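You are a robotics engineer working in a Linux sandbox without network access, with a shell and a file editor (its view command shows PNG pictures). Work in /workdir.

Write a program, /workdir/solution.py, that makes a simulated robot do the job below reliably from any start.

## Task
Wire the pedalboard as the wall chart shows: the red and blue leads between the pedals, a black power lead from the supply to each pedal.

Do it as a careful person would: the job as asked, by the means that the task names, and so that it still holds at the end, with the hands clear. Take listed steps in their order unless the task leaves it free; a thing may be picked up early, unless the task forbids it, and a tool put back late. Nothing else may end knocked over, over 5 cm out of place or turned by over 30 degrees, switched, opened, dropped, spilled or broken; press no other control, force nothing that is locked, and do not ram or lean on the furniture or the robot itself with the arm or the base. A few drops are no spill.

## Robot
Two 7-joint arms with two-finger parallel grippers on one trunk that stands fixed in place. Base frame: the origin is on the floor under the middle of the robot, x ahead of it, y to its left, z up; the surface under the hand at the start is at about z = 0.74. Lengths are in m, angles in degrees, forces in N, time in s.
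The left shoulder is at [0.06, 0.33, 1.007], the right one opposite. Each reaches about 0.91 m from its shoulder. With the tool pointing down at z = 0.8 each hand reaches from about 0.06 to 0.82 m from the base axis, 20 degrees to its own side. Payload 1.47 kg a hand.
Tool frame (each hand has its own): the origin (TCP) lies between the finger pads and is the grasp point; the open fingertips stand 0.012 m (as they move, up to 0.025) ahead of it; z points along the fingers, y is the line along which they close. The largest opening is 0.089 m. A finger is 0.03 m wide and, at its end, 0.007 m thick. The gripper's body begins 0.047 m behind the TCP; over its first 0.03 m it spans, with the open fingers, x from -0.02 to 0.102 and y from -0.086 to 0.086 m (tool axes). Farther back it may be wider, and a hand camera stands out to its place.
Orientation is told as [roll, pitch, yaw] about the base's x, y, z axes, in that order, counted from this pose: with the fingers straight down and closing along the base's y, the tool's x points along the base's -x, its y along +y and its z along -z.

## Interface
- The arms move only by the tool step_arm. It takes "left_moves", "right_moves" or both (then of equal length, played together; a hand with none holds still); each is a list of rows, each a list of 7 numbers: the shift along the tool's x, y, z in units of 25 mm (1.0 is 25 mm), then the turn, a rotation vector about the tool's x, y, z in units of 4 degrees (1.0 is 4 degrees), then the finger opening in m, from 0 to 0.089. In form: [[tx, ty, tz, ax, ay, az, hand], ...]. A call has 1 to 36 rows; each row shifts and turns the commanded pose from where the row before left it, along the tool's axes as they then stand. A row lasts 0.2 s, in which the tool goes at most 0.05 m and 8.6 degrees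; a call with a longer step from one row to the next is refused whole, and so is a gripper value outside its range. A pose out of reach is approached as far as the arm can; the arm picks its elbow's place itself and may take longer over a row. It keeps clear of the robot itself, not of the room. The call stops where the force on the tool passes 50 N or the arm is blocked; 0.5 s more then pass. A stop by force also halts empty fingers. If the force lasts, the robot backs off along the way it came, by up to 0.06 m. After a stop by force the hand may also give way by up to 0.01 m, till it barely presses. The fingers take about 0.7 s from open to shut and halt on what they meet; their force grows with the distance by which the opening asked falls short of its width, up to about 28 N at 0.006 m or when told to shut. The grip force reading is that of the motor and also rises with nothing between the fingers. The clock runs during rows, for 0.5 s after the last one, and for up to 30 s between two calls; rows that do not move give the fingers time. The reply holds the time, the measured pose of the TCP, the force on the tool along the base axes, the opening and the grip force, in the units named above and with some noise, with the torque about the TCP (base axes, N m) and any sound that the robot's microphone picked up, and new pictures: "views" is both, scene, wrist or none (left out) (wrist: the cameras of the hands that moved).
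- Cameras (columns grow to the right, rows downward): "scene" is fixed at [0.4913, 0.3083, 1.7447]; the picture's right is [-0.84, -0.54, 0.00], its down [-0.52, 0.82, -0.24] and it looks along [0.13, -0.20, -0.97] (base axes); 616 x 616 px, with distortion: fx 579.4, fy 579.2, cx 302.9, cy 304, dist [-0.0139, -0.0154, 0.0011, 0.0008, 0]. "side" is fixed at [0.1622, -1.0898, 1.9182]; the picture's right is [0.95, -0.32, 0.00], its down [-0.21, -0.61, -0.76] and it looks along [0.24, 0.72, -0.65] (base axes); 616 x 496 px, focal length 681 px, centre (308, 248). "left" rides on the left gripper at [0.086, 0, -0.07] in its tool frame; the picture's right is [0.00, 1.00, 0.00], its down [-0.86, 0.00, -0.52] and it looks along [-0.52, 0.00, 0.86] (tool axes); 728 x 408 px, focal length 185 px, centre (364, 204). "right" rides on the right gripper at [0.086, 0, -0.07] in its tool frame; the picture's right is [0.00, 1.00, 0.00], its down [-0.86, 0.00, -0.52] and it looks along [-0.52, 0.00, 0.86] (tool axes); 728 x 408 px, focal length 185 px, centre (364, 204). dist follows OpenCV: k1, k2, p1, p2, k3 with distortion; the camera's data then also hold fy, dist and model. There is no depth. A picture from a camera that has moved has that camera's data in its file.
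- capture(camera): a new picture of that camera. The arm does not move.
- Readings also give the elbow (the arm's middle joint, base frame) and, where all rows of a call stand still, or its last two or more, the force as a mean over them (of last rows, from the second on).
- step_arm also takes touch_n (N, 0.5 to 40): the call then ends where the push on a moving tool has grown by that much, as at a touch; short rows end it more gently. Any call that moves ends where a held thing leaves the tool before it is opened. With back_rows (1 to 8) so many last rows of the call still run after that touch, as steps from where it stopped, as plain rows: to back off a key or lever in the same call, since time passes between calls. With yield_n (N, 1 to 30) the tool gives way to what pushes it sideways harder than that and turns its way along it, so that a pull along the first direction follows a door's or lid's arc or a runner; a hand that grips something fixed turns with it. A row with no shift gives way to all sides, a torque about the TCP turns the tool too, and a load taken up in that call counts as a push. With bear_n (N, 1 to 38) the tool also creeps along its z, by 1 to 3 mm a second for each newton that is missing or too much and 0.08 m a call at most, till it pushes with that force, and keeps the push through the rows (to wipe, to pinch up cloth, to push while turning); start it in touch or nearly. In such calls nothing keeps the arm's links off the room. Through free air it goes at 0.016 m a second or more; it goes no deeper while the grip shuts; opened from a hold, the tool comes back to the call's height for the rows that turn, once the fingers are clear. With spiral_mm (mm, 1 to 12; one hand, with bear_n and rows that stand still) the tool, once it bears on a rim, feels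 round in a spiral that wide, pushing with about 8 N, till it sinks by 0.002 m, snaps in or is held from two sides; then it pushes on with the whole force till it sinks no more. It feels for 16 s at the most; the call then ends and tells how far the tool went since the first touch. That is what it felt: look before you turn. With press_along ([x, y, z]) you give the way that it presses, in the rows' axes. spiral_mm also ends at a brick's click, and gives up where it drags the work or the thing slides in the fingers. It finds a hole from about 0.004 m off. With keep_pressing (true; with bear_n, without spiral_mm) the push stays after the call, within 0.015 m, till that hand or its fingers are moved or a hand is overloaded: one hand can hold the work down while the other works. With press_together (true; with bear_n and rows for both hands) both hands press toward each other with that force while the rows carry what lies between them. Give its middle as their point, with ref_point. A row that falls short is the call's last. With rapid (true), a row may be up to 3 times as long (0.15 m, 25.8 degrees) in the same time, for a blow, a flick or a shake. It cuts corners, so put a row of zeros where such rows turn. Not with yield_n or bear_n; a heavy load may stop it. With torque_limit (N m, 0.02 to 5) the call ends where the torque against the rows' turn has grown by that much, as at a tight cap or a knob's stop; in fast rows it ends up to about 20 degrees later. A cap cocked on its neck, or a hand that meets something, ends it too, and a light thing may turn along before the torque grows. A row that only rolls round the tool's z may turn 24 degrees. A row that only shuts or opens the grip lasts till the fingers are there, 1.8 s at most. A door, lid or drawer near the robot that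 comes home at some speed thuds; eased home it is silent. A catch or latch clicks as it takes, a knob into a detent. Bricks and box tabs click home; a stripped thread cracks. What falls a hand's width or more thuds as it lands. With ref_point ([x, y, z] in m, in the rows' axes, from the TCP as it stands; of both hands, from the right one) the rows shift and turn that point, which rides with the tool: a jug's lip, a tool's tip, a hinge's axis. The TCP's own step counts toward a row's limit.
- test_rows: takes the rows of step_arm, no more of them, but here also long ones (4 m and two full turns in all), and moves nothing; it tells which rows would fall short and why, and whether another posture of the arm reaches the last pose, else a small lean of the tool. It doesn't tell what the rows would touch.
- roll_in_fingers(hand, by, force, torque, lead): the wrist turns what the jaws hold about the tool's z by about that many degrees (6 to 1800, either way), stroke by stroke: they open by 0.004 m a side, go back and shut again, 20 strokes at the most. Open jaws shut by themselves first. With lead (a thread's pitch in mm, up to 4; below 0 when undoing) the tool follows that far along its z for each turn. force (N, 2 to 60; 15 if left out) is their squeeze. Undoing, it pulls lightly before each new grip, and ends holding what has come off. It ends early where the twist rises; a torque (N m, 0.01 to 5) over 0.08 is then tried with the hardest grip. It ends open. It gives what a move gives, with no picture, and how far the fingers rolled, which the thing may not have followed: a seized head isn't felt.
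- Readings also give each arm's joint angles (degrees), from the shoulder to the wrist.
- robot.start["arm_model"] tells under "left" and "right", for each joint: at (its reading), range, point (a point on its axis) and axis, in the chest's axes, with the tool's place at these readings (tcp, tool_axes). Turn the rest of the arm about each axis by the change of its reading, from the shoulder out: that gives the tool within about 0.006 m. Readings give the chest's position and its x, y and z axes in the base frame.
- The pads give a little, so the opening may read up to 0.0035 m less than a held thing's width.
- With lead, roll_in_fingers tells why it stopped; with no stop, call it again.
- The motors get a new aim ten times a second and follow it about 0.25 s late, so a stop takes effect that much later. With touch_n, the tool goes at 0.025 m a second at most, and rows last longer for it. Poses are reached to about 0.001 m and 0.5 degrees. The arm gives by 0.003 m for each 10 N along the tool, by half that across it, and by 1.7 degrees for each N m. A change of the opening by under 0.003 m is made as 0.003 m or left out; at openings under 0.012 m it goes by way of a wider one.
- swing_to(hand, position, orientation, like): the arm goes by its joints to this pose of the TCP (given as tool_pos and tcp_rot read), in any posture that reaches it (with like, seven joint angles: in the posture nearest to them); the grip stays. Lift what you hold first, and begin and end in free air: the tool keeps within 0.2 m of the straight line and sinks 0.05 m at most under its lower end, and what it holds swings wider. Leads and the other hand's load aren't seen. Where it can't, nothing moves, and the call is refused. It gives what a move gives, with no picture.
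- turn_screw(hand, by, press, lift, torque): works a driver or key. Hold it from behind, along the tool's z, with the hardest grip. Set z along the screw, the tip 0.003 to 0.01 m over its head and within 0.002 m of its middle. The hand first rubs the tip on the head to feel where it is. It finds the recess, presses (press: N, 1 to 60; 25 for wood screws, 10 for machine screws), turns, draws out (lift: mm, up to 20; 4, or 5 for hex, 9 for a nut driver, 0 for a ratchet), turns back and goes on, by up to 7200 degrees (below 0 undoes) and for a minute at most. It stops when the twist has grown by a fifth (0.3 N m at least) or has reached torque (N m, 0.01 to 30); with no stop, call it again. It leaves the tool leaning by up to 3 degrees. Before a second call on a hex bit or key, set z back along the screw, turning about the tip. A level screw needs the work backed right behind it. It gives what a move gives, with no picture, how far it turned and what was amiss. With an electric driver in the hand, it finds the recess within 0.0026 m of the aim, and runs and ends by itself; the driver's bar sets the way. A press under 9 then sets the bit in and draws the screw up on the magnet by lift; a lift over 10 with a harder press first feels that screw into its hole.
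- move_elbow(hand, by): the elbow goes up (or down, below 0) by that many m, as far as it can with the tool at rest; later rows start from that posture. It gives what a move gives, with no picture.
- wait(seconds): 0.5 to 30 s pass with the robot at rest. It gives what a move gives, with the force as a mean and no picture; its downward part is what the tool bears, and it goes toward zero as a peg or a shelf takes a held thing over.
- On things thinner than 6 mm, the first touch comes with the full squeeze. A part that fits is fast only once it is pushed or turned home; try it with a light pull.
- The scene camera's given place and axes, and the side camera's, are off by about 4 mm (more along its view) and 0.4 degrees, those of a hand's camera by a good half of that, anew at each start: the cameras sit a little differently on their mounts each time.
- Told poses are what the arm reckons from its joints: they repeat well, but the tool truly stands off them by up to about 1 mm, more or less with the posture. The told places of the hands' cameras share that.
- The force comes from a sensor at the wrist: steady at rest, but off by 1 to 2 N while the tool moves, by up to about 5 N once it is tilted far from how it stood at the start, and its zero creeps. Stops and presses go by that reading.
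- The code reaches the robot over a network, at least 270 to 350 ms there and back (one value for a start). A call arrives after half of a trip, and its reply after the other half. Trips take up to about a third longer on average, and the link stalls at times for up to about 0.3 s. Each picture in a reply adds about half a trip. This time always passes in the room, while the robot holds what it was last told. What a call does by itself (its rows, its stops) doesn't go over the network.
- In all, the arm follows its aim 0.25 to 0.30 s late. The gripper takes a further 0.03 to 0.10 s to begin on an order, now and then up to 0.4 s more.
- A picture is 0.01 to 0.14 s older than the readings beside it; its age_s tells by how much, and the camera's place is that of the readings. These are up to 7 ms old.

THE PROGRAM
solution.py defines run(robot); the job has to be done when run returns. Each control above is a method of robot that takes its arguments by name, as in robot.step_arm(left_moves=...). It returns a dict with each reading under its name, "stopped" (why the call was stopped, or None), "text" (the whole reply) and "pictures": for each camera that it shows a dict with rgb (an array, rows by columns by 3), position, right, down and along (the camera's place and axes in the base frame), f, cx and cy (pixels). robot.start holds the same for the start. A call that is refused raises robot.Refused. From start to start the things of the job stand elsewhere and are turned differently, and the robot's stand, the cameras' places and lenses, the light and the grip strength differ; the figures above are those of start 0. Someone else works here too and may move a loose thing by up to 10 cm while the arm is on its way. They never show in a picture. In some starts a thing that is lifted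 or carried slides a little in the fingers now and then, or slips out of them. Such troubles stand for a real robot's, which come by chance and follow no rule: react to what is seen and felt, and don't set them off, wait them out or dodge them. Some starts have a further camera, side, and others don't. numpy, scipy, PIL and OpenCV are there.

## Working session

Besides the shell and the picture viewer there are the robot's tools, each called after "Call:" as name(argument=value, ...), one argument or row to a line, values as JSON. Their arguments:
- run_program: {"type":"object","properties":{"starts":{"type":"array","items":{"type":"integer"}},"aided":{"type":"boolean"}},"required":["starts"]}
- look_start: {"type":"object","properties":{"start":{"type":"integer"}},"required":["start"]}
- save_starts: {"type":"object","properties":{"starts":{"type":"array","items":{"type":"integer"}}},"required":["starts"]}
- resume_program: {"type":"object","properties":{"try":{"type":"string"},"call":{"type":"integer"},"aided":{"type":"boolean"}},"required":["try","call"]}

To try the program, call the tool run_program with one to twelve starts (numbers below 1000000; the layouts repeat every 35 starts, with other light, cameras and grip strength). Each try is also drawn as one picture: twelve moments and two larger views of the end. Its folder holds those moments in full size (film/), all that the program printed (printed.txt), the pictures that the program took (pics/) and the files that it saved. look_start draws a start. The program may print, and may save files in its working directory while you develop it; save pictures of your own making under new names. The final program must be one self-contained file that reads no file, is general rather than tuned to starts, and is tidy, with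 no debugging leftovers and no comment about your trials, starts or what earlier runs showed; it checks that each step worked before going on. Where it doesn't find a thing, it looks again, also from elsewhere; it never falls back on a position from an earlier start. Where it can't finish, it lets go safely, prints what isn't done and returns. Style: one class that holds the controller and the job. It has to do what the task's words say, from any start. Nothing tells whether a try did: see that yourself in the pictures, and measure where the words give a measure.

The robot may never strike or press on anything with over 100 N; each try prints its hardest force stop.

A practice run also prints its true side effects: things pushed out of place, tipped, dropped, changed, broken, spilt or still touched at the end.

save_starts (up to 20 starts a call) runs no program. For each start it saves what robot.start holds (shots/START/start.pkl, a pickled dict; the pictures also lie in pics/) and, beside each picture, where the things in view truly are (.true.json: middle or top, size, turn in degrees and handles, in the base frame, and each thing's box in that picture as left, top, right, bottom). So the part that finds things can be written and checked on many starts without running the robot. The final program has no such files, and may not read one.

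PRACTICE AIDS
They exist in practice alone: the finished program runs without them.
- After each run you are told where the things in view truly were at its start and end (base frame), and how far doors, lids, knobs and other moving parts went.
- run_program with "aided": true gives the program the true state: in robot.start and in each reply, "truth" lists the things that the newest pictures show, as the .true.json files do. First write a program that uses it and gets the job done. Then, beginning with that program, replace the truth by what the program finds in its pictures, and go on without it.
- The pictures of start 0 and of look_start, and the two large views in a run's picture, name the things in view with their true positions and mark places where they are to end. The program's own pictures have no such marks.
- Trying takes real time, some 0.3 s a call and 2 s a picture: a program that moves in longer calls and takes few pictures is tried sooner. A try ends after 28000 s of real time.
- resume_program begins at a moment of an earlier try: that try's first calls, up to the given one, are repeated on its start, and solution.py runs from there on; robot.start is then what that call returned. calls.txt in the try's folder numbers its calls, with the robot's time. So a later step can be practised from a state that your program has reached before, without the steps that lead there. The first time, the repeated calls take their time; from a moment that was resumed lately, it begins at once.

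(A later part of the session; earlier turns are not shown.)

```bash
cd /workdir && ls && wc -l src/*.py && cat runs/042_start556/notes.txt | head -200
```

```text
__pycache__
ba0.py
base.py
bias.py
black.pkl
boards.pkl
boards2.pkl
both.py
cases12.pkl
coarse.py
cu.py
ds.pkl
ds.py
e1.py
e10.py
e2.py
e3.py
e4.py
e5.py
e6.py
e7.py
e8.py
e9.py
ed.py
ev.py
ev2.py
fin.py
final.py
fits8.pkl
fo.py
fo2.py
fs.py
gr.py
ins.sh
jab.py
job.py
kin.py
last.py
lay.py
lg.py
lint.py
mer.py
mk.py
mkres.py
mkx.py
mv.py
nt.sh
off.py
ov.py
pics
plugs.py
pst.py
pst2.py
pst3.py
runs
sc.py
scan.py
shots
solution.py
src
src_v1
src_v2
src_v3
src_v4
src_v5_hold
src_v6
src_v7
src_v8
src_v9
start0
sv.py
t1.py
t10.py
t11.py
t12.py
t13.py
t14.py
t15.py
t16.py
t17.py
t18.py
t19.py
t2.py
t20.py
t21.py
t22.py
t23.py
t24.py
t25.py
t26.py
t27.py
t28.py
t29.py
t3.py
t30.py
t31.py
t4.py
t5.py
t6.py
t7.py
t8.py
t9.py
tg.py
tools.py
top.py
tr.py
view
vis.py
wall.py
z1.py
z2.py
z3.py
z4.py
  140 src/a_head.py
   23 src/a_init.py
  296 src/b_see.py
   86 src/c_move.py
  646 src/d_job.py
   22 src/dev0.py
   34 src/dev1.py
   23 src/exp1.py
   29 src/exp2.py
   21 src/exp3.py
   18 src/exp4.py
   16 src/exp5.py
   10 src/res.py
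   20 src/slip.py
    4 src/z_run.py
 1388 total
6 t=18 fit [(428, 0.59, 1.0, 0.0), (439, 0.6, 1.0, 0.0)]
6 t=18 calibrated [665.8 136.2 740.0 0.0 0.0 7.2] [-1.6 -1.0 2.1 -0.0 -0.0 -0.0] [0.5 -1.2 2.7 -0.0 0.0 -0.0]
9 t=29 fit [(107, 0.41, 4.0, -0.0), (101, 0.39, 4.0, -0.0)]
10 t=31 sockets [669.9 135.9 740.0 0.0 0.0 7.0]
10 t=31 socket tuner OUT
10 t=31 plan [539.9 214.0 747.0 0.0 0.0 264.0] left [  0.   0. 180.] True
13 t=40 fits [539.9 214.0 747.0 0.0 0.0 264.0] [539.9 214.0 747.0 0.0 0.0 264.0] 0.90381247
15 t=46 landed [540.5 220.0 766.5 0.0 0.0 84.0] [0.0 -0.6 0.3 0.0 0.0 0.2]
16 t=47 grasp [539.9 214.0 747.0 0.0 0.0 264.0] 0.0139
18 t=54 DROP tuner OUT [512.3 226.9 877.6 0.0 0.2 26.2]
23 t=61 SETBACK the red plug slipped out of the fingers
26 t=66 fit [(125, 0.5, -2.0, 1.0), (122, 0.48, -2.0, 1.0)]
27 t=68 sockets [667.9 136.4 740.0 0.0 0.0 7.5] -2/-0.18
27 t=68 socket tuner OUT
27 t=68 plan [390.9 122.5 747.0 0.0 0.0 222.0] left [  0.   0. 180.] True
30 t=77 fits [390.9 122.5 747.0 0.0 0.0 222.0] [390.9 124.0 747.0 0.0 0.0 222.0] 0.9678435
32 t=83 landed [395.3 128.0 766.5 0.0 0.0 42.0] [0.5 -0.1 0.7 0.0 0.1 -0.1]
33 t=84 grasp [390.9 124.0 747.0 0.0 0.0 222.0] 0.0136
35 t=93 fit [(54, 0.71, -1.0, -0.0), (54, 0.71, -1.0, -0.0)]
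35 t=93 refit [666.4 136.0 740.0 0.0 0.0 7.1] [-0.6 0.5 0.0 0.0 0.0 -0.4]
37 t=98 at [11.4  1.4  0. ] [ 2.5  1.4 -1.2]  : the force on the tool changed 
37 t=98 at [11.4  1.4  0. ] [ 2.5  1.4 -1.2]  : the force on the tool changed 
39 t=102 at [17.9  1.4  0.3] [ 1.5  2.2 -0.5]  : the force on the tool changed 
43 t=110 holding [-4.9 -4.1 20.5]
43 t=110 at [17.5  1.3  0.3] [ 2.   0.2 -1.3]  
45 t=112 at [29.2  1.4  0.5] [-12.2  -1.6   0.7] snap 
52 t=128 fit [(112, 0.43, 3.0, -0.0), (114, 0.43, 3.0, -0.0)]
53 t=131 sockets [669.2 135.9 740.0 0.0 0.0 7.2] 4/0.75
53 t=131 socket compressor IN
53 t=131 plan [392.2 203.5 747.0 0.0 0.0 210.0] left [  0.   0. 180.] True
56 t=140 fits [392.2 203.5 747.0 0.0 0.0 210.0] [395.2 206.5 748.8 0.0 7.5 210.0] 0.93381584
58 t=146 landed [398.2 208.2 768.9 0.0 -7.5 30.0] [0.9 -0.8 0.8 0.1 -0.2 0.2]
59 t=147 grasp [395.2 206.5 748.8 0.0 7.5 210.0] 0.0136
61 t=155 fit [(58, 0.67, -3.0, 1.0), (56, 0.64, -3.0, 1.0)]
61 t=155 refit [666.5 136.6 740.0 0.0 0.0 7.0] [-2.5 1.1 0.0 0.0 0.0 -0.2]
63 t=160 at [1.6 0.5 0.2] [ 0.   0.2 -0.7]  : the force on the tool changed 
64 t=164 at [17.2  0.7  0.8] [-0.5  0.3 -0.6]  : it sank and bears again, or is
64 t=164 at [17.2  0.7  0.8] [-0.5  0.3 -0.6]  : it sank and bears again, or is
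66 t=167 at [17.7  1.1 -0.3] [ 2.5 -0.3 -0.5]  : the force on the tool changed 
71 t=177 holding [-2.4 -3.2 21.6]
71 t=177 at [17.6  1.1 -0.3] [ 2.5 -0.2 -1.3]  
73 t=179 at [26.7  1.7 -1. ] [-15.9  -1.5   1.1]  
74 t=180 holding [-1.8 -2.7 21.2]
74 t=180 at [28.2  1.9 -0.8] [ 7.1  0.4 -4.7]  
76 t=183 at [32.9  1.7 -0.7] [-15.1  -0.8   2.3]  
77 t=184 holding [-1.4 -2.5 21.1]
77 t=184 at [33.1  1.7 -0.7] [ 2.9  0.  -4.1]  
79 t=186 at [36.2  1.5 -0.7] [-18.4  -0.8   1.1] snap 
86 t=202 fit [(113, 0.44, 8.0, -0.0), (117, 0.46, 8.0, -0.0)]
87 t=205 sockets [674.3 136.1 740.0 0.0 0.0 6.1] 6/0.65 5/0.80
87 t=205 socket compressor OUT
87 t=205 plan [548.8 58.0 747.0 0.0 0.0 90.0] left [  0.   0. 180.] True
90 t=215 fits [548.8 58.0 747.0 0.0 0.0 90.0] [548.8 58.0 747.0 0.0 0.0 90.0] 0.935831
92 t=220 landed [548.8 52.0 766.5 0.0 0.0 270.0] [-0.0 0.2 1.1 -0.1 0.0 -0.1]
93 t=222 grasp [548.8 58.0 747.0 0.0 0.0 90.0] 0.0139
95 t=228 fit [(70, 0.72, -3.0, -0.0), (73, 0.75, -3.0, -0.0)]
95 t=228 refit [671.2 136.0 740.0 0.0 0.0 6.1] [-3.1 0.0 0.0 0.0 0.0 -0.1]
97 t=232 at [ 2.   1.7 -1.2] [-0.1  1.8 -2.3]  : the force on the tool changed 
98 t=236 at [15.3  2.5 -1. ] [-0.7  0.7 -0.6]  : it sank and bears again, or is
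98 t=236 at [15.3  2.5 -1. ] [-0.7  0.7 -0.6]  : it sank and bears again, or is
100 t=239 at [16.2  2.5 -0.6] [ 2.2 -0.7 -1.3]  : the force on the tool changed 
104 t=248 holding [-4.7 -4.1 20.5]
104 t=248 at [15.4  2.5 -0.5] [ 2.4 -0.2 -1.3]  
106 t=250 at [27.5  2.1 -0.8] [-15.9  -0.7   1.9] snap 
113 t=266 fit [(118, 0.48, 2.0, 0.0), (117, 0.48, 2.0, 0.0)]
114 t=269 sockets [673.5 136.4 740.0 0.0 0.0 6.3] 5/0.87 4/0.78 4/0.92
114 t=269 socket overdrive IN
114 t=269 plan [404.0 107.5 747.0 0.0 0.0 198.0] left [  0.   0. 180.] True
117 t=279 fits [404.0 107.5 747.0 0.0 0.0 198.0] [405.5 110.5 748.8 0.0 7.5 198.0] 0.9365794
119 t=285 landed [408.7 111.6 768.9 0.0 -7.5 18.0] [0.3 0.0 0.6 0.2 -0.1 0.2]
120 t=286 grasp [405.5 110.5 748.8 0.0 7.5 198.0] 0.0136
122 t=294 fit [(55, 0.57, -2.0, 1.0), (55, 0.57, -2.0, 1.0)]
122 t=294 refit [671.0 137.0 740.0 0.0 0.0 6.1] [-2.6 1.0 0.0 0.0 0.0 -0.2]
124 t=298 at [2.2 0.6 0.5] [-0.6  0.9  0.3]  : the force on the tool changed 
125 t=303 at [17.4  0.9  1. ] [-0.8  0.3 -0.3]  : it sank and bears again, or is
125 t=303 at [17.4  0.9  1. ] [-0.8  0.3 -0.3]  : it sank and bears again, or is
127 t=306 at [17.4  1.2  0. ] [ 0.4 -0.8  0.1]  : the force on the tool changed 
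131 t=314 holding [-2.8 -1.8 19.2]
131 t=314 at [17.5  1.2 -0.1] [ 2.2 -0.6 -0.7]  
133 t=316 at [26.8  1.  -0.3] [-15.4   0.5   1.8]  
134 t=317 holding [-3.1 -1.7 19.4]
134 t=317 at [27.5  0.9 -0.4] [ 5.  -0.9 -1.9]  
136 t=319 at [31.4  1.2 -0.3] [-15.8   0.6   2.8] snap 
143 t=336 fit [(116, 0.44, 3.0, -1.0), (116, 0.44, 3.0, -1.0)]
144 t=339 sockets [673.6 136.2 740.0 0.0 0.0 6.2] 3/0.74 4/0.75 4/0.94 4/0.97
144 t=339 socket supply 3
144 t=339 merits (431 -204) 4.21 (446 -123) 4.07 (356 -115) 3.96 (435 1) 3.32 (443 -9) 3.13 (444 -33) 2.37 (431 56) 2.35 (462 379) 2.21 (462 302) 2.20 (420 128) 2.20 (425 176) 2.19 (428 83) 2.01 (381 394) 1.94 (441 257) 1.93 (425 204) 1.51 (314 134) 1.41
144 t=339 plan [431.1 -204.5 746.0 0.0 0.0 264.0] right [  0.   0. 180.] True
147 t=348 fits [431.1 -204.5 746.0 0.0 0.0 264.0] [428.8 -203.0 746.0 0.0 0.0 264.0] 0.7355913
149 t=355 landed [429.4 -197.1 766.5 0.0 0.0 -276.0] [0.1 -0.6 1.3 0.0 0.1 -0.1]
150 t=356 grasp [428.8 -203.0 746.0 0.0 0.0 264.0] 0.0119
154 t=365 eased [-0.5  0.6 -0.5] 
155 t=365 watch [381.6 394.0 746.0 0.0 0.0 90.0] 0.9737132 0.9710385 0.6291
155 t=365 watch [464.1 382.0 746.0 0.0 0.0 72.0] 0.9602835 0.9755617 0.6160
155 t=365 watch [434.1 103.0 746.0 0.0 0.0 90.0] 0.820621 -0.1560657 0.3362
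155 t=365 watch [455.1 265.0 746.0 0.0 0.0 84.0] 0.7494644 -0.9147769 0.4987
155 t=365 watch [353.1 -119.0 746.0 0.0 0.0 264.0] 0.68493265 0.93485457 0.1381
155 t=365 watch [446.1 -131.0 746.0 0.0 0.0 264.0] 0.67481446 0.9278485 0.1033
155 t=365 watch [432.6 7.0 746.0 0.0 0.0 120.0] 0.6244386 0.2337525 0.2401
155 t=365 watch [312.6 173.5 746.0 0.0 0.0 48.0] 0.614425 0.57415324 0.4235
155 t=365 watch [351.6 -90.5 746.0 0.0 0.0 108.0] 0.42675444 0.43444848 0.1632
155 t=365 watch [431.1 26.5 746.0 0.0 0.0 108.0] 0.42674056 0.2160191 0.2596
155 t=365 watch [449.1 -102.5 746.0 0.0 0.0 72.0] 0.41786474 0.592066 0.1319
155 t=365 watch [312.6 149.5 746.0 0.0 0.0 42.0] 0.36089185 0.26521668 0.4005
155 t=365 watch [437.1 47.5 746.0 0.0 0.0 78.0] 0.3464443 0.2579204 0.2807
155 t=365 watch [447.6 215.5 746.0 0.0 0.0 54.0] 0.30288282 -0.085660025 0.4490
155 t=365 watch [365.1 476.5 746.0 0.0 0.0 168.0] 0.27187473 0.34128764 0.7127
155 t=365 watch [435.6 -14.0 746.0 0.0 0.0 72.0] 0.2542002 0.09436426 0.2192
155 t=365 follower [455.1 265.0 746.0 0.0 0.0 84.0] -0.0668
156 t=368 DROP supply 3 [502.5 -175.7 822.8 -0.1 0.1 -54.1]
161 t=376 SETBACK the black plug slipped out of the fingers
164 t=383 fit [(132, 0.5, -0.0, 0.0), (131, 0.49, -0.0, 0.0)]
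165 t=386 sockets [673.4 136.3 740.0 0.0 0.0 6.4] 4/0.56 4/0.76 3/0.90 4/0.93 5/-0.28
165 t=386 socket supply 3
165 t=386 merits (489 -216) 4.47 (445 -128) 4.25 (355 -115) 3.97 (427 28) 2.97 (429 78) 2.95 (433 65) 2.55 (450 -99) 2.51 (454 268) 2.22 (462 379) 2.21 (381 394) 1.97 (357 -87) 1.84 (430 99) 1.71 (358 478) 1.54 (312 145) 1.23 (450 233) 1.16 (315 179) 0.40
165 t=386 plan [489.4 -216.5 746.0 0.0 0.0 312.0] right [  0.   0. 180.] True
168 t=394 fits [489.4 -216.5 746.0 0.0 0.0 312.0] [495.2 -226.6 746.0 0.0 0.0 306.0] 0.6667194
170 t=400 landed [491.7 -221.8 766.5 0.0 0.0 -234.0] [-0.1 0.1 1.1 0.1 0.0 0.1]
171 t=401 grasp [495.2 -226.6 746.0 0.0 0.0 306.0] 0.0119
175 t=410 eased [-0.1  0.8 -0.5] 
176 t=410 watch [462.4 380.5 746.0 0.0 0.0 72.0] 0.98079205 0.9738986 0.6413
176 t=410 watch [381.4 394.0 746.0 0.0 0.0 90.0] 0.9800147 0.9816049 0.6623
176 t=410 watch [450.4 241.0 746.0 0.0 0.0 84.0] 0.9069884 0.04692489 0.5025
176 t=410 watch [352.9 -119.0 746.0 0.0 0.0 264.0] 0.6974948 0.93944496 0.1925
176 t=410 watch [444.4 -129.5 746.0 0.0 0.0 270.0] 0.6802702 0.9395067 0.1366
176 t=410 watch [313.9 178.0 746.0 0.0 0.0 48.0] 0.64386433 0.52574676 0.4701
176 t=410 watch [429.4 13.0 746.0 0.0 0.0 114.0] 0.61789507 0.17299864 0.2787
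176 t=410 watch [432.4 98.5 746.0 0.0 0.0 90.0] 0.5721272 0.5108611 0.3626
176 t=410 watch [435.4 23.5 746.0 0.0 0.0 72.0] 0.49430433 -0.16437462 0.2880
176 t=410 watch [312.4 163.0 746.0 0.0 0.0 96.0] 0.4424077 0.42783216 0.4567
176 t=410 watch [448.9 -104.0 746.0 0.0 0.0 72.0] 0.43928382 0.4603805 0.1602
176 t=410 watch [355.9 -90.5 746.0 0.0 0.0 72.0] 0.43773985 0.47899175 0.2125
176 t=410 watch [429.4 35.5 746.0 0.0 0.0 108.0] 0.370973 0.34820718 0.3008
176 t=410 watch [427.9 -26.0 746.0 0.0 0.0 120.0] 0.32302368 -0.18011689 0.2409
176 t=410 watch [355.9 479.5 746.0 0.0 0.0 162.0] 0.279204 0.28674865 0.7509
176 t=410 watch [303.4 157.0 746.0 0.0 0.0 120.0] 0.26316154 0.3851564 0.4546
176 t=410 follower [450.4 241.0 746.0 0.0 0.0 84.0] -0.0861
177 t=413 fit [(43, 0.55, -1.0, -1.0), (43, 0.55, -1.0, -1.0)]
177 t=413 refit [672.0 135.5 740.0 0.0 0.0 6.1] [-2.6 -0.4 0.0 0.0 0.0 -0.3]
179 t=418 at [12.   0.4  0.5] [-1.5  0.8 -0.1]  
179 t=418 at [12.   0.4  0.5] [-1.5  0.8 -0.1]  
184 t=428 holding [ 0.4 -1.2 21.2]
184 t=428 at [11.6  0.5  1.2] [-0.3  1.1 -0.5]  
186 t=430 at [12.5  0.7  0.8] [-19.8  -4.8   5.8]  
187 t=431 holding [ 0.8 -1.3 21.2]
187 t=431 at [12.3  0.5  1. ] [-0.2  0.6 -0.7]  
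189 t=434 at [10.9  0.6  2.4] [-23.2  -6.3   8. ]  
190 t=435 holding [ 1.3 -1.4 20.7]
190 t=435 at [10.9  0.5  2.1] [-3.5  0.4  0.9]  
192 t=438 at [12.3  0.6 -1.5] [-16.   -3.9   4.2]  
194 t=441 at [-10.1   0.   -0.9] [-0.3  0.5 -0.9]  
194 t=441 drawn [-1.01187163e-02  1.43748580e-05 -8.87147871e-04]
199 t=454 SETBACK the plug did not snap into supply 3
202 t=464 fit [(124, 0.51, 2.0, 1.0), (129, 0.53, 2.0, 1.0)]
203 t=467 sockets [673.7 136.4 740.0 0.0 0.0 6.4] 4/0.88 3/0.77 4/0.89 4/0.93 4/-0.05
203 t=467 socket supply 3
203 t=467 merits (494 -214) 4.49 (443 -128) 4.21 (356 -114) 3.97 (471 -209) 3.57 (372 -437) 3.04 (425 41) 2.93 (447 111) 2.21 (461 382) 2.20 (452 238) 2.17 (380 392) 1.97 (312 58) 1.95 (431 78) 1.84 (311 114) 1.60 (384 478) 1.51 (381 364) 1.04 (312 164) 0.48
203 t=467 plan [494.2 -215.0 746.0 0.0 0.0 330.0] right [  0.   0. 180.] True
206 t=477 fits [494.2 -215.0 746.0 0.0 0.0 330.0] [488.3 -212.5 746.0 0.0 0.0 330.0] 0.5459008
208 t=483 landed [483.1 -209.5 766.5 0.0 0.0 -210.0] [0.5 -0.3 1.3 0.0 -0.2 0.0]
209 t=485 grasp [488.3 -212.5 746.0 0.0 0.0 330.0] 0.0119
213 t=493 eased [ 0.1  0.7 -0.5] 
214 t=493 watch [462.7 380.5 746.0 0.0 0.0 72.0] 0.9911076 0.99034184 0.6331
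214 t=493 watch [380.2 394.0 746.0 0.0 0.0 84.0] 0.9752399 0.9735759 0.6529
214 t=493 watch [449.2 223.0 746.0 0.0 0.0 84.0] 0.87990576 0.22270878 0.4760
214 t=493 watch [444.7 -129.5 746.0 0.0 0.0 264.0] 0.7327324 0.97642106 0.1258
214 t=493 watch [353.2 -119.0 746.0 0.0 0.0 264.0] 0.6750778 0.91028386 0.1781
214 t=493 watch [425.2 10.0 746.0 0.0 0.0 114.0] 0.608091 0.16341302 0.2665
214 t=493 watch [314.2 178.0 746.0 0.0 0.0 48.0] 0.5701497 0.6480172 0.4582
214 t=493 watch [429.7 23.5 746.0 0.0 0.0 72.0] 0.48847827 -0.1742172 0.2791
214 t=493 watch [431.2 86.5 746.0 0.0 0.0 78.0] 0.48532653 0.40265542 0.3413
214 t=493 watch [357.7 -90.5 746.0 0.0 0.0 72.0] 0.4545352 0.46656436 0.1977
214 t=493 watch [447.7 -101.0 746.0 0.0 0.0 72.0] 0.34484223 0.44739747 0.1533
214 t=493 watch [311.2 146.5 746.0 0.0 0.0 36.0] 0.32239366 0.28135633 0.4298
214 t=493 watch [417.7 -20.0 746.0 0.0 0.0 96.0] 0.31475693 -0.507894 0.2385
214 t=493 watch [311.2 161.5 746.0 0.0 0.0 102.0] 0.31285328 0.2979228 0.4438
214 t=493 watch [419.2 -68.0 746.0 0.0 0.0 72.0] 0.30882227 -0.42000002 0.1916
214 t=493 watch [354.7 -71.0 746.0 0.0 0.0 72.0] 0.294622 0.30351686 0.2156
214 t=493 follower [449.2 223.0 746.0 0.0 0.0 84.0] -0.1015
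215 t=496 fit [(40, 0.66, -1.0, -1.0), (39, 0.64, -1.0, -1.0)]
215 t=496 refit [672.5 135.0 740.0 0.0 0.0 6.2] [-1.8 -1.2 0.0 0.0 0.0 -0.2]
217 t=500 at [-2.8  1.6 -0.2] [-0.4  1.5 -0.4]  ): the force on the tool changed
218 t=508 at [ 2.6  2.3 -0.3] [-1.   0.5 -0.3]  ): it sank and bears again, or i
218 t=508 at [ 2.6  2.3 -0.3] [-1.   0.5 -0.3]  ): it sank and bears again, or i
223 t=518 holding [-2.6 -0.9 22.5]
223 t=518 at [ 1.9  2.2 -0.4] [ 0.4  1.5 -1.5]  
225 t=521 at [ 7.6  2.1 -0.5] [-16.4  -2.7   3.8] snap 
232 t=537 fit [(109, 0.42, 2.0, 1.0), (112, 0.43, 2.0, 1.0)]
233 t=540 sockets [674.2 136.2 740.0 0.0 0.0 6.5] 3/0.79 4/0.74 4/0.93 4/0.96 2/0.53
233 t=540 socket tuner 9V
233 t=540 merits (449 222) 4.63 (437 236) 2.78 (424 32) 1.14 (430 44) 0.78 (422 13) 0.48 (442 -84) 0.15 (371 -437) 0.09 (463 380) -0.64 (382 394) -0.77 (314 142) -1.77 (430 77) -1.78 (446 -128) -1.89 (355 -119) -2.00 (358 -90) -3.27
233 t=540 plan [449.7 223.0 746.0 0.0 0.0 78.0] left [  0.   0. 180.] True
236 t=549 fits [449.7 223.0 746.0 0.0 0.0 78.0] [450.4 222.0 746.0 0.0 0.0 84.0] 0.8177268
238 t=555 landed [449.8 216.1 766.5 0.0 0.0 264.0] [0.3 -0.8 0.3 -0.1 0.0 0.1]
239 t=556 grasp [450.4 222.0 746.0 0.0 0.0 84.0] 0.0119
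241 t=561 fit [(56, 0.75, -2.0, 0.0), (57, 0.76, -2.0, 0.0)]
241 t=561 refit [672.1 136.5 740.0 0.0 0.0 6.2] [-1.2 0.9 0.0 0.0 0.0 -0.3]
243 t=565 at [-0.5  0.7  0.2] [ 1.3  0.6 -0.7]  : the force on the tool changed 
244 t=572 at [ 0.7  0.7 -0.2] [-1.1  0.   0.4]  : it sank and bears again, or is
248 t=583 SETBACK the plug did not find tuner 9V
```

```bash
cd /workdir && cat src/d_job.py
```

```text
    # ------------------------------------------------------------------ looking round

    def lookouts(self, distance, shift, height=0.213, pitch=5, yaws=(180, -180)):
        """Poses from which the two hands' cameras see the board and the table before it."""
        left = min(0.17, 0.3 - self.board[1])
        return {"left": [self.before_board(distance, shift + left, height, pitch, yaws[0])],
                "right": [self.before_board(distance, shift - 0.2, height, pitch, yaws[1])]}

    def unfold(self):
        """Takes the hands apart, turning the way that their last joints allow, and home."""
        paths = {}
        for hand, side in SIDE.items():
            yaw = self.aim[hand][5]
            paths[hand] = [np.array([0.46, 0.2 * side, 1.02, 0, 0, yaw + 45 * np.sign(180 * side - yaw)])]
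        self.move(paths)
        return self.go_home()

    def calibrate(self):
        """Finds the board, and the hand cameras' mounting errors from two opposite views of it."""
        self.go_home()
        distance, shift = ((0.05, -0.03), (0.1, -0.08), (0.02, 0.0))[next(self.looks) % 3]
        views = self.look(self.lookouts(distance, shift, 0.17, 20))
        views += self.look(self.lookouts(distance + 0.035, shift, 0.185, 15, (40, -10)))
        self.fit_board(views, calibrate=True)
        self.back_wall = self.board[0] + BEHIND_BOARD
        self.note("calibrated", self.board, *self.mounts.values())
        return True

    def survey(self):
        """Updates the board's pose and the maps of the table; gives the plugs that are part way in."""
        self.go_home()
        self.opening = dict.fromkeys(SIDE, WIDE)
        back, shift = ((-0.02, -0.02), (0, 0), (0.03, -0.04))[next(self.looks) % 3]
        over = self.look(self.lookouts(0.1, shift))
        self.fit_board(over)
        before = self.look(self.lookouts(0.19 + back, shift - 0.08))
        part_way = self.check_sockets(over)
        self.table = self.colour_maps(over + before, (self.board[0] - 0.4, -0.5), (self.board[0] + 0.05, 0.56))
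        return part_way

    def gap_of(self, socket, spot):
        return FACE - local(self.board, spot)[0] - PLUGS[socket.colour]["half"]

    def check_sockets(self, views):
        """Takes back sockets whose plug has come loose; gives the plugs that are only part way in."""
        maps = self.colour_maps(views, self.board[:2] - 0.3, self.board[:2] + 0.3, SOCKET_HEIGHT)
        part_way = {}
        for socket in self.tries:
            spot, score = self.find_in_socket(maps, socket)
            if score < -0.15 or (score > 0.45 and self.gap_of(socket, spot) > SEATED_GAP + 0.003):
                self.seated.discard(socket)
            if socket not in self.seated and score > (-0.1 if socket in self.caught else 0.45):
                part_way[socket] = spot
        self.note("sockets", self.board, *["%.0f/%.2f" % (1e3 * self.gap_of(s, self.find_in_socket(maps, s)[0]), self.find_in_socket(maps, s)[1]) for s in self.tries])
        return part_way

    # ------------------------------------------------------------------ choosing a plug

    def choose_patch_plugs(self, socket, partner):
        plugs = self.find_plugs(self.table, socket.colour)
        if partner in self.seated:
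            anchor = self.before_board(0.015, partner.y, 0)
            return [plug for plug, _ in plugs if math.dist(plug[:2], anchor[:2]) < 0.23][:1]
        plugs = [plug for plug, score in plugs[:2] if score > 0.6 * plugs[0][1]]
        return sorted(plugs, key=lambda plug: abs(local(self.board, plug[:3])[1] - socket.y + 0.05))

    def mark_blank(self, pose):
        self.blanks.append(pose)
        self.misses += 1

    def blanks_at(self, pose):
        return sum(math.dist(pose[:2], blank[:2]) < 0.02 for blank in self.blanks)

    def rate_power_plugs(self, facing=None):
        """The black plugs on the table, each with its cable and a merit for being a true plug."""
        for plug, score in self.find_plugs(self.table, "black", facing):
            cable, seen = self.trace(self.table, "black", plug)
            yield plug, cable, 2 * min(score, 0.7) + seen.mean() - 0.7 * self.blanks_at(plug)

    def choose_first_end(self, socket):
        """The plug at the right end of a loose power lead.

        A plug that has been in the hand goes first. So do leads near the board, and a plug that a
        finished lead would lie across."""
        options, known = [], self.whereabouts.get(socket)
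        for plug, cable, merit in self.rate_power_plugs():
            x, y, _ = local(self.board, plug[:3])
            if known is not None and not self.blanks_at(known):
                merit += 0.8 * ramp(math.dist(plug[:2], known[:2]), 0.08, 0.03)
            merit += 0.4 * ramp(merit, 2.0, 2.3) * ramp(math.dist((x, y), (FACE - 0.08, -0.15)), 0.12, 0.05)
            merit += 3 * cable[:, 0].mean() + 0.5 * ramp(cable[-1, 1] - plug[1], 0, 0.3)
            options.append((merit - np.interp(y, (-0.55, -0.45, -0.17, 0.1), (0.8, 0, 0, 1.5)), plug))
        self.note("merits", *["(%d %d) %.2f" % (*(1e3 * p[:2]), m) for m, p in sorted(options, key=lambda o: -o[0])])
        return [max(options, key=lambda option: option[0])[1]] if options else []

    def choose_second_end(self, socket, partner):
        """The loose plug of the power lead that sits in partner, going by where it was and by its cable."""
        anchor, known, options = self.before_board(0.02, partner.y, 0), self.whereabouts[socket], []
        rivals = [pose for key, pose in self.whereabouts.items() if key not in {socket, *self.seated}]
        trust = 0.5 ** self.misses
        for plug, cable, merit in self.rate_power_plugs(known[5]):
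            (ahead, left, _), away = local(known, plug[:3]), math.dist(plug[:2], known[:2])
            merit += 2.5 * trust * ramp(math.hypot(ahead + 0.005, 2 * left), 0.06, 0.01)
            merit += ramp(math.dist(cable[-1, :2], anchor[:2]), 0.15, 0.05)
            merit -= 3 * (any(math.dist(plug[:2], other[:2]) < 0.011 for other in self.strangers)
                          or any(math.dist(plug[:2], other[:2]) < min(away, 0.08) for other in rivals))
            options.append((merit - ramp(away, 0.15, 0.35), plug))
        self.note("merits", *["(%d %d) %.2f" % (*(1e3 * p[:2]), m) for m, p in sorted(options, key=lambda o: -o[0])])
        merit, plug = max(options, key=lambda option: option[0], default=(0.0, None))
        if merit > 1.3 + 1.4 * trust:
            self.whereabouts[socket] = plug
            return [plug]
        self.crowded |= any(math.dist(known[:2], other[:2]) < 0.035 for other in self.strangers + rivals)
        return [self.find_cable(self.table, known) if self.crowded else known]

    def power_plugs_in_front(self):
        """Black plugs that lie where the patch leads will hang over them."""
        plugs = [plug for plug, score in self.find_plugs(self.table, "black") if score > 0.55]
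        spots = [local(self.board, plug[:3]) for plug in plugs]
        return [plug for plug, (x, y, _) in zip(plugs, spots)
                if FACE - x < 0.065 and -0.12 < y < 0.25 and not self.blanks_at(plug)]

    # ------------------------------------------------------------------ planning a grip and a way

    @staticmethod
    def hold_for(hand, colour, turn=180, lean=0.0):
        """A hold on the rear of a plug's body that keeps the fingertips off the table it lies on.

        Turned by 180 degrees, the hand has its camera on the side of the tip; it leans to the rear."""
        height = 0.0015 + 0.015 * math.sin(math.radians(lean)) - PLUGS[colour]["radius"]
        grip = compose(np.array([-0.006, 0, height, 0, -lean, 0]), np.array([0, 0, FINGERTIP, 0, 0, turn]))
        return Hold(hand, colour, grip)

    def hold_to_insert(self, socket):
        return self.hold_for(socket.hand, socket.colour, lean=6 * ramp(self.stretch(socket), 0.695, 0.725))

    def stretch(self, socket):
        """How far the socket is from the shoulder of the arm that plugs it."""
        x, y = self.before_board(0.02, socket.y, 0)[:2]
        return math.dist((x, SIDE[socket.hand] * y), SHOULDER)

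    @staticmethod
    def hand_at(hold, plug):
        """The pose of the hand when the plug that it holds has this pose."""
        pose = compose(plug, hold.grip)
        return np.r_[pose[:5], wrap(pose[5], 180 * SIDE[hold.hand])]

    def in_range(self, hand, pose):
        """Whether the hand reaches a pose, with its last joint in range and its camera off the walls."""
        ahead, outward = pose[:2] * [1, SIDE[hand]] - SHOULDER
        joint = SIDE[hand] * pose[5] - math.degrees(math.atan2(outward, ahead))
        return (math.hypot(ahead, outward) < REACH and 35 < joint < (345 if hand == "left" else 322)
                and pose[1] + np.interp(pose[5], (185, 235), (0.06, 0.11)) < LEFT_WALL
                and pose[0] + np.interp(abs(wrap(pose[5])), (90, 135), (0.06, 0.11)) < self.back_wall)

    def clear_roll(self, hold, plug):
        """The least roll round the plug with which the hand stays off the board, if any."""
        ahead, aside, over = CAMERA_HOUSING
        hull = [(x, side * (AJAR / 2 + thick), height) for side in (1, -1)
                for x in (-0.015, 0, 0.015) for height, thick in FINGER_FLANK]
        hull = np.r_[hull, grid((-ahead, -ahead / 2), (-aside, aside), [over])] - [0, 0, FINGERTIP]
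        boxes = self.solids()
        for roll in (0, 4, -4, 8, -8, 12, -12):
            hand = self.hand_at(hold, np.r_[plug[:3], roll, plug[4:]])
            points = local(self.board, place(hand, hull))[:, None]
            if np.maximum(boxes[:, 0] - points, points - boxes[:, 1]).max(2).min() > 0.003:
                return roll
        return None

    def on_bend(self, anchor, bend, height):
        """The pose of a patch lead's free plug when the cable bends by that angle from its socket."""
        reach = 0.2 * np.exp(1j * np.radians(bend) * np.linspace(-0.3, 1.2, 40).clip(0, 1)).mean()
        return self.before_board(reach.real, anchor.y - reach.imag, height, 0, self.board[5] + 180 + bend)

    def clutter(self, pose, points):
        """How much of the table at these points round a pose is covered by leads."""
        return sum(self.read_map(self.table, colour, place(pose, points)[None]).mean() for colour in PLUGS)

    def free_spot(self, plug, socket):
        """A pose for a plug, well before the board and toward its hand's side, with little round it."""
        y = local(self.board, plug[:3])[1] - plug[1]
        y += np.clip(plug[1], *((0.05, 0.32) if socket.hand == "left" else (-0.14, -0.04)))
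        height, heading = PLUGS[socket.colour]["radius"], 90 * np.sign(wrap(plug[5]))
        spots = [self.before_board(distance, y + shift, height, 0, heading)
                 for distance, shift in grid(np.arange(0.14, 0.225, 0.01), (-0.02, 0, 0.02))]
        room = grid(np.linspace(-0.036, 0.036, 13), np.linspace(-0.024, 0.024, 17), [0])
        return min(spots, key=lambda spot: self.clutter(spot, room) + 0.5 * math.dist(spot[:2], plug[:2]))

    def way_for(self, plug, socket, partner, direct):
        """Poses that take a plug, without straining its lead, toward the socket if direct, else
        to a spot on the table from which it can be taken there."""
        way = [shifted(plug, up=0.02), np.r_[place(plug, [-0.02, 0, 0.07]), 0, 0, plug[5]]]
        if socket.colour != "black" and partner in self.seated:
            bend = wrap(plug[5] - self.board[5] - 180, 60 * np.sign(partner.y - local(self.board, plug[:3])[1]))
            goal = (120 if direct else 55) * np.sign(partner.y - socket.y)
            bends = np.linspace(bend, goal, math.ceil(abs(goal - bend) / 40) + 1)[1:]
            way += [self.on_bend(partner, angle, 0.07) for angle in bends]
            return way if direct else way + [self.on_bend(partner, goal, PATCH["radius"])]
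        if not direct:
            spot = self.free_spot(plug, socket)
            return way + [shifted(spot, up=0.063), spot]
        if socket.colour != "black":
            return way + [self.before_board(0.125, socket.y - 0.09, 0.21, 0, 55)]
        return way

    def plan(self, plugs, socket, partner, aside):
        """Chooses a plug and a hold, and tells whether the plug can go straight to the socket.

        For that the hand's camera has to be on the side of the tip, where it is over the board,
        and a power plug has to be gripped upright."""
        options = [(hold, False) for hold in self.plain_holds(socket.hand, socket.colour)]
        if not aside:
            options.insert(0, (self.hold_to_insert(socket), True))
        for (hold, direct), plug in itertools.product(options, plugs):
            roll, way = self.clear_roll(hold, plug), self.way_for(plug, socket, partner, direct)
            if ((roll == 0 if direct and socket.colour == "black" else roll is not None)
                    and all(self.in_range(hold.hand, self.hand_at(hold, pose)) for pose in [plug] + way)):
                return plug, hold, direct
        self.crowded = True
        raise Setback(f"the {socket.colour} plug cannot be gripped where it lies")

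    def plain_holds(self, first, colour):
        hands = sorted(SIDE, key=lambda hand: hand != first)
        return [self.hold_for(hand, colour, turn) for hand in hands for turn in (0, 180)]

    # ------------------------------------------------------------------ picking up and carrying

    def measure_plug(self, plug, hold, tipped):
        """Looks at the plug from close by, from its side and along it.

        A patch plug is tipped onto its tip by a cable that comes down from a socket."""
        hand, colour = hold.hand, hold.colour
        self.opening[hand] = AJAR
        above = np.r_[self.hand_at(hold, plug)[:2], TABLE + 0.1, 0, 0, self.hand_at(hold, plug)[5]]
        asides = [above + [0, 0, 0, 0, 0, turn] for turn in (-90, 90)]
        asides = sorted((pose for pose in asides if self.in_range(hand, pose)),
                        key=lambda pose: abs(abs(pose[5]) - 170))
        views = [self.look({hand: [pose]})[0] for pose in asides[:1] + [above]]
        maps = self.colour_maps(views, plug[:2] - 0.09, plug[:2] + 0.09)
        for seen, score in self.find_plugs(maps, colour, plug[5]):
            ahead, left, _ = local(plug, seen[:3])
            if score > 0.45 and abs(ahead) < 0.025 and abs(left) < 0.012 and abs(wrap(seen[5] - plug[5])) < 30:
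                break
        else:
            self.crowded = self.blanks_at(plug) > 0
            self.mark_blank(plug)
            raise Setback(f"the {colour} plug is no longer there")
        if colour == "black":
            seen = self.find_front(views[0], seen)
        elif tipped:
            seen += [0, 0, 0.0018, 0, 7.5, 0]
        self.note("fits", plug, seen, score)
        roll = self.clear_roll(hold, seen)
        if roll is None:
            self.crowded = True
            raise Setback(f"the {colour} plug lies too close to the board")
        return seen + [0, 0, 0, roll, 0, 0]
< truncated lines 258-358 >
...("no plug was seen to follow the black lead")

    def pull_clear(self, plug, socket):
        """Parts a crowded plug from its neighbours: takes its cable close by, where there is room
        for the fingers, and draws it out. A power plug that crowds a patch plug goes in its stead."""
        colour = socket.colour
        for other, score in self.find_plugs(self.table, "black") if colour != "black" else ():
            if score > 0.5 and math.dist(other[:2], plug[:2]) < 0.045:
                plug, colour = other, "black"
                break
        beside = grid(np.linspace(-0.021, 0.021, 8), np.outer((-1, 1), np.arange(0.007, 0.02, 0.003)).flat, [0])
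        options = []
        for spot, seen in list(zip(*self.trace(self.table, colour, plug)))[3:30]:
            (x, y, height), length = local(self.board, spot[:3]), math.dist(spot[:2], plug[:2])
            out = self.before_board(FACE - x if FACE - x > 0.13 else 0.13 + 0.6 * length, y, height, 0, spot[5])
            way = [spot] + [np.r_[max(pose[0], self.board[0] - BEFORE_BOARD), pose[1:]]
                            for pose in (out, shifted(out, ahead=-0.06))]
            cost = self.clutter(spot, beside) + 2.5 * length + 0.1 * self.blanks_at(spot)
            options += [(cost, length, hold, way) for hold in self.plain_holds(socket.hand, colour)
                        if seen and all(self.in_range(hold.hand, self.hand_at(hold, pose))
                                        and self.clear_roll(hold, pose) == 0 for pose in way)][:1]
        if not options:
            return False
        _, length, hold, way = min(options, key=lambda option: option[0])
        self.note("pull", plug, way[0], hold.hand, len(options))
        try:
            end = self.drag_cable(hold, way)
        except Setback:
            self.blanks.append(way[0])
            raise
        toward = unit(plug[:2] - end)
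        heading = math.degrees(math.atan2(toward[1], toward[0]))
        self.whereabouts[self.socket], self.misses = np.r_[end + length * toward, plug[2], 0, 0, heading], 0
        return True

    def drag_cable(self, hold, way):
        """Grips a cable at the first pose and drags it gently through the others; gives where it ends."""
        hand = hold.hand
        low, *way = (self.hand_at(hold, pose) for pose in way)
        self.make_room(hand)
        self.opening[hand] = LOOSE
        try:
            self.move({hand: [shifted(low, up=0.12), shifted(low, up=0.02)]}, step=0.03)
            self.move({hand: [shifted(low, up=-0.001)]}, step=0.003, free=False, touch_n=4)
            self.note("pulling", self.pose(hand) - low)
            width = self.grip(hand, 0.0)
            self.note("pulling", width)
            if width < 0.001:
                raise Setback(f"the fingers missed the {hold.colour} cable")
            self.move({hand: [shifted(low, up=0.012)]})
            self.move({hand: [shifted(pose, up=0.012) for pose in way]}, step=0.003, free=False, touch_n=3)
            self.note("pulled", self.pose(hand) - way[-1], self.now[hand + "_grip_width"])
            if self.now["stopped"]:
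                self.move({hand: [self.aim[hand] + np.r_[0.02 * unit((low - self.aim[hand])[:2]), 0, 0, 0, 0]]})
            return self.pose(hand)[:2]
        finally:
            self.let_go(hand)

    # ------------------------------------------------------------------ plugging in

    def at_socket(self, socket, depth, height=SOCKET_HEIGHT):
        """A plug's pose with its tip that deep in the socket, rolled toward a far shoulder."""
        plug = PLUGS[socket.colour]
        pose = self.before_board(plug["half"] + plug["pin"] - depth, socket.y, height, 0, self.board[5])
        pose[3] = -20 * SIDE[socket.hand] * ramp(self.stretch(socket), 0.67, 0.71)
        return pose

    def bring_over(self, socket):
        """Takes the hand to a spot over and before the socket, and checks the board from there."""
        for _ in range(3):
            ready = self.at_socket(socket, -0.015, 0.09)
            self.carry([ready], step=0.03, views="wrist")
            self.fit_board(self.views_of(self.now))
            self.note("refit", self.board, self.at_socket(socket, -0.015, 0.09) - ready)
            if math.dist(ready[:3], self.at_socket(socket, -0.015, 0.09)[:3]) < 0.015:
                return ready
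        raise Setback("the board does not stay in one place")

    def held(self, pose):
        """The pose of the plug in a hand that has this pose."""
        return compose(pose, inverse(self.hold.grip))

    def progress(self, socket):
        """How deep the plug is in the socket, and how far left and up of it, going by the hand."""
        self.note("at", (1e3 * local(self.at_socket(socket, 0), self.held(self.pose(socket.hand))[:3])).round(1), self.force(socket.hand), self.now.get("heard") or "", (self.now["stopped"] or "")[28:60])
        return local(self.at_socket(socket, 0), self.held(self.pose(socket.hand))[:3])

    def push(self, socket, plug, depth, step=0.05, **options):
        """Aims the plug, from this pose, straight on to that depth."""
        mouth = self.at_socket(socket, 0)
        goal = np.r_[place(mouth, [depth, *local(mouth, plug[:3])[1:]]), plug[3:]]
        self.carry([goal], step=step, free=False, **options)

    def find_mouth(self, socket):
        """Brings the tip into the socket, feeling round for it where it meets the rim."""
        hand, idle = socket.hand, self.force(socket.hand)
        self.push(socket, self.held(self.aim[hand]), PLUGS[socket.colour]["pin"] + 0.003, 0.003, touch_n=5)
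        depth = self.progress(socket)[0]
        if depth < 0.005 and socket not in self.seated:
            self.play({hand: [[0.0] * 7] * 3}, bear_n=6, spiral_mm=6, press_along=[1, 0, 0])
            self.aim[hand] = self.pose(hand) - np.r_[self.force(hand) - idle, 0, 0, 0] / STIFFNESS
            if self.progress(socket)[0] < min(depth + 0.0015, 0.003) and socket not in self.seated:
                raise Setback(f"the plug did not find {socket.name}")

    @staticmethod
    def rear_raised(socket, pose, lift):
        """A plug's pose, swung round its tip so that its middle stands that much higher."""
        lever = PLUGS[socket.colour]["half"] + 0.9 * PLUGS[socket.colour]["pin"]
        return compose(pose, np.array([0, 0, lift, 0, math.degrees(lift / lever), 0]))

    def slide_in(self, socket):
        """Levels a plug whose tip is in the mouth, and slides a patch plug in up to the catch."""
        plug, (depth, left, up) = PLUGS[socket.colour], self.progress(socket)
        found = shifted(self.at_socket(socket, depth), left=left, up=up)
        level = self.rear_raised(socket, found, -plug["tilt"] * up)
        self.carry([level], free=False)
        if plug is PATCH:
            self.push(socket, level, plug["pin"], 0.003, touch_n=7)
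            if self.progress(socket)[0] < 0.006:
                raise Setback(f"the plug binds in the mouth of {socket.name}")

    def hold_board(self, socket):
        """Sets the idle hand, shut, on a top where there are no controls; gives it and its idle force.

        That hand has its camera turned outward, away from the other hand and the back wall."""
        if socket.hand == "left":
            hand, x, y = "right", -0.022, np.clip(socket.y - 0.19, -0.21, -0.155)
        else:
            hand, x, y = "left", 0.009, 0.03 if socket.y < -0.17 else 0.085
        top = self.before_board(FACE - x, y, TOP, 0, self.board[5])
        top[3:5] = -10 * SIDE[hand], -20 * ramp(math.dist(top[:2] * [1, SIDE[hand]], SHOULDER), 0.66, 0.76)
        touch = self.hand_at(Hold(hand, None, np.array([0, 0, FINGERTIP, 0, 0, 270 * SIDE[hand]])), top)
        self.opening[hand] = 0.0
        self.move({hand: [touch + [0, 0, height, 0, 0, 0] for height in (0.1, 0.015)]})
        idle = self.force(hand)
        self.move({hand: [touch - [0, 0, 0.01, 0, 0, 0]]}, step=0.004, free=False, touch_n=4)
        if not self.now["stopped"]:
            raise Setback(f"the {hand} hand did not find the top of the board")
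        return hand, idle

    def bear_down(self, hand, idle):
        for _ in range(3):
            lack = 24 - (self.force(hand) - idle)[2]
            if lack > 5:
                self.move({hand: [self.aim[hand] - np.array([0.26, 0, 1, 0, 0, 0]) * lack / 2000]}, free=False)
        self.note("holding", self.force(hand))

    def press_home(self, socket):
        """Takes the plug past the catch with short, firm pushes, while the board is held.

        The arm sags under such a push, which would jam the pin; so it is aimed a little upward."""
        if socket in self.seated:
            return
        holder = self.hold_board(socket)
        plug, level = PLUGS[socket.colour], self.held(self.pose(socket.hand))
        for share, lift in plug["pushes"]:
            if socket not in self.seated:
                self.bear_down(*holder)
                depth, straight = self.progress(socket)[0], self.rear_raised(socket, level, lift)
                goal = max(depth + share * plug["catch"], plug["pin"]) + 0.006
                self.push(socket, straight, depth - 0.003)
                self.push(socket, straight - plug["sag"] * SAG, goal)
                self.push(socket, straight, self.progress(socket)[0])

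    def insert(self, socket):
        """Plugs the held plug in. Where that fails it is drawn out again, unless the catch holds it."""
        self.carry([self.at_socket(socket, -0.013), self.at_socket(socket, -0.008)], step=0.015)
        self.way_back.append(self.at_socket(socket, -0.015))
        self.whereabouts[socket] = self.at_socket(socket, -0.025, PLUGS[socket.colour]["radius"])
        self.find_mouth(socket)
        if socket not in self.seated:
            self.slide_in(socket)
        self.press_home(socket)
        if socket not in self.seated:
            pull = PLUGS[socket.colour]["pull"]
            self.push(socket, self.held(self.aim[socket.hand]), -0.01, 0.003, touch_n=pull)
            self.note("drawn", self.progress(socket))
            if self.now["stopped"]:
                self.caught.add(socket)
                self.way_back = []
            raise Setback(f"the plug did not snap into {socket.name}")
        self.way_back = []

    # ------------------------------------------------------------------ the job

    def make_room(self, hand):
        self.move({idle: [HOME[idle][0]] for idle in SIDE if idle != hand})

    def connect(self, socket, partner):
        """One try at plugging one end of a lead into a socket; partner is the other end's socket.

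        At the outset, power plugs that lie close before the sockets are moved out of the way."""
        in_front = self.power_plugs_in_front() if sum(self.tries.values()) <= 4 and not self.seated else []
        if in_front:
            plugs, (partner, socket) = in_front, WIRING[-1]
        elif socket.colour != "black":
            plugs = self.choose_patch_plugs(socket, partner)
        elif partner in self.seated:
            plugs = self.choose_second_end(socket, partner)
        else:
            plugs = self.choose_first_end(socket)
        crowded, self.crowded = self.crowded, False
        if not plugs:
            raise Setback(f"no loose {socket.colour} plug is in sight")
        if not (crowded and self.pull_clear(plugs[0], socket)):
            self.fetch(*self.plan(plugs, socket, partner, aside=bool(in_front)), socket, partner)

    def fetch(self, plug, hold, direct, socket, partner):
        """Picks a plug up and, if direct, plugs it in; else lays it down in a better place."""
        self.note("plan", plug, hold.hand, hold.grip[3:].round(1), direct)
        self.make_room(hold.hand)
        try:
            plug = self.measure_plug(plug, hold, tipped=partner in self.seated)
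            self.pick_up(plug, hold)
            way = self.way_for(plug, socket, partner, direct)
            if direct:
                self.way_back = [plug] + way
                self.carry(way, step=0.03)
                if socket.colour == "black" and partner not in self.seated:
                    self.tug(socket, partner)
                self.way_back.append(self.bring_over(socket))
                self.insert(socket)
            else:
                self.way_back = [plug] + way[:2]
                self.ease(way[:-1])
                self.way_back = way[:-3:-1]
        finally:
            self.let_go(hold.hand)

    def finish(self, socket, spot):
        """Grips a plug that stands in its socket, levels it and presses it home.

        One that already looked home and cannot be pressed any farther has no snap left to give."""
        hand, plug = socket.hand, PLUGS[socket.colour]
        self.hold = self.hold_to_insert(socket)
        self.caught.discard(socket)
        self.make_room(hand)
        self.opening[hand] = LOOSE
        try:
            self.bring_over(socket)
            gap = self.gap_of(socket, spot)
            depth = plug["pin"] - max(gap, plug["catch"])
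            self.pick_up(self.at_socket(socket, depth) - [0, 0, 0.0013, 0, 3, 0], self.hold)
            self.caught.add(socket)
            self.carry([self.at_socket(socket, depth)], free=False)
            self.press_home(socket)
            if gap < SEATED_GAP:
                self.seated.add(socket)
        finally:
            self.let_go(hand)

    def advance(self):
        """Looks at the table and works at the first open socket; tells whether the work is over."""
        part_way = self.survey()
        for lead in WIRING:
            socket, partner = sorted(lead, key=lambda socket: socket in self.seated)
            if socket not in self.seated:
                if self.tries[socket] == TRIES:
                    break
                self.socket = socket
                self.tries[socket] += 1
                self.note("socket", socket.name)
                if socket in part_way:
                    self.finish(socket, part_way[socket])
                else:
                    self.connect(socket, partner)
                return False
        return True

    def repeat(self, step, times):
        """Does a step till it tells that it is done, going on after setbacks."""
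        for _ in range(times):
            try:
                if step():
                    return True
            except (Setback, self.robot.Refused) as setback:
                print(f"Setback: {setback}")
                self.note("SETBACK", str(setback)[:110])
        return False

    def work(self):
        ready = self.repeat(self.unfold, 2) and self.repeat(self.calibrate, 4)
        checked = ready and self.repeat(self.advance, 60)
        self.repeat(self.go_home, 3)
        missing = [socket.name for lead in WIRING for socket in lead if socket not in self.seated]
        if missing:
            print("Not done: no plug is home in", ", ".join(missing))
        else:
            print("All ten plugs are home." if checked else "Not done: the last check of the plugs.")
```

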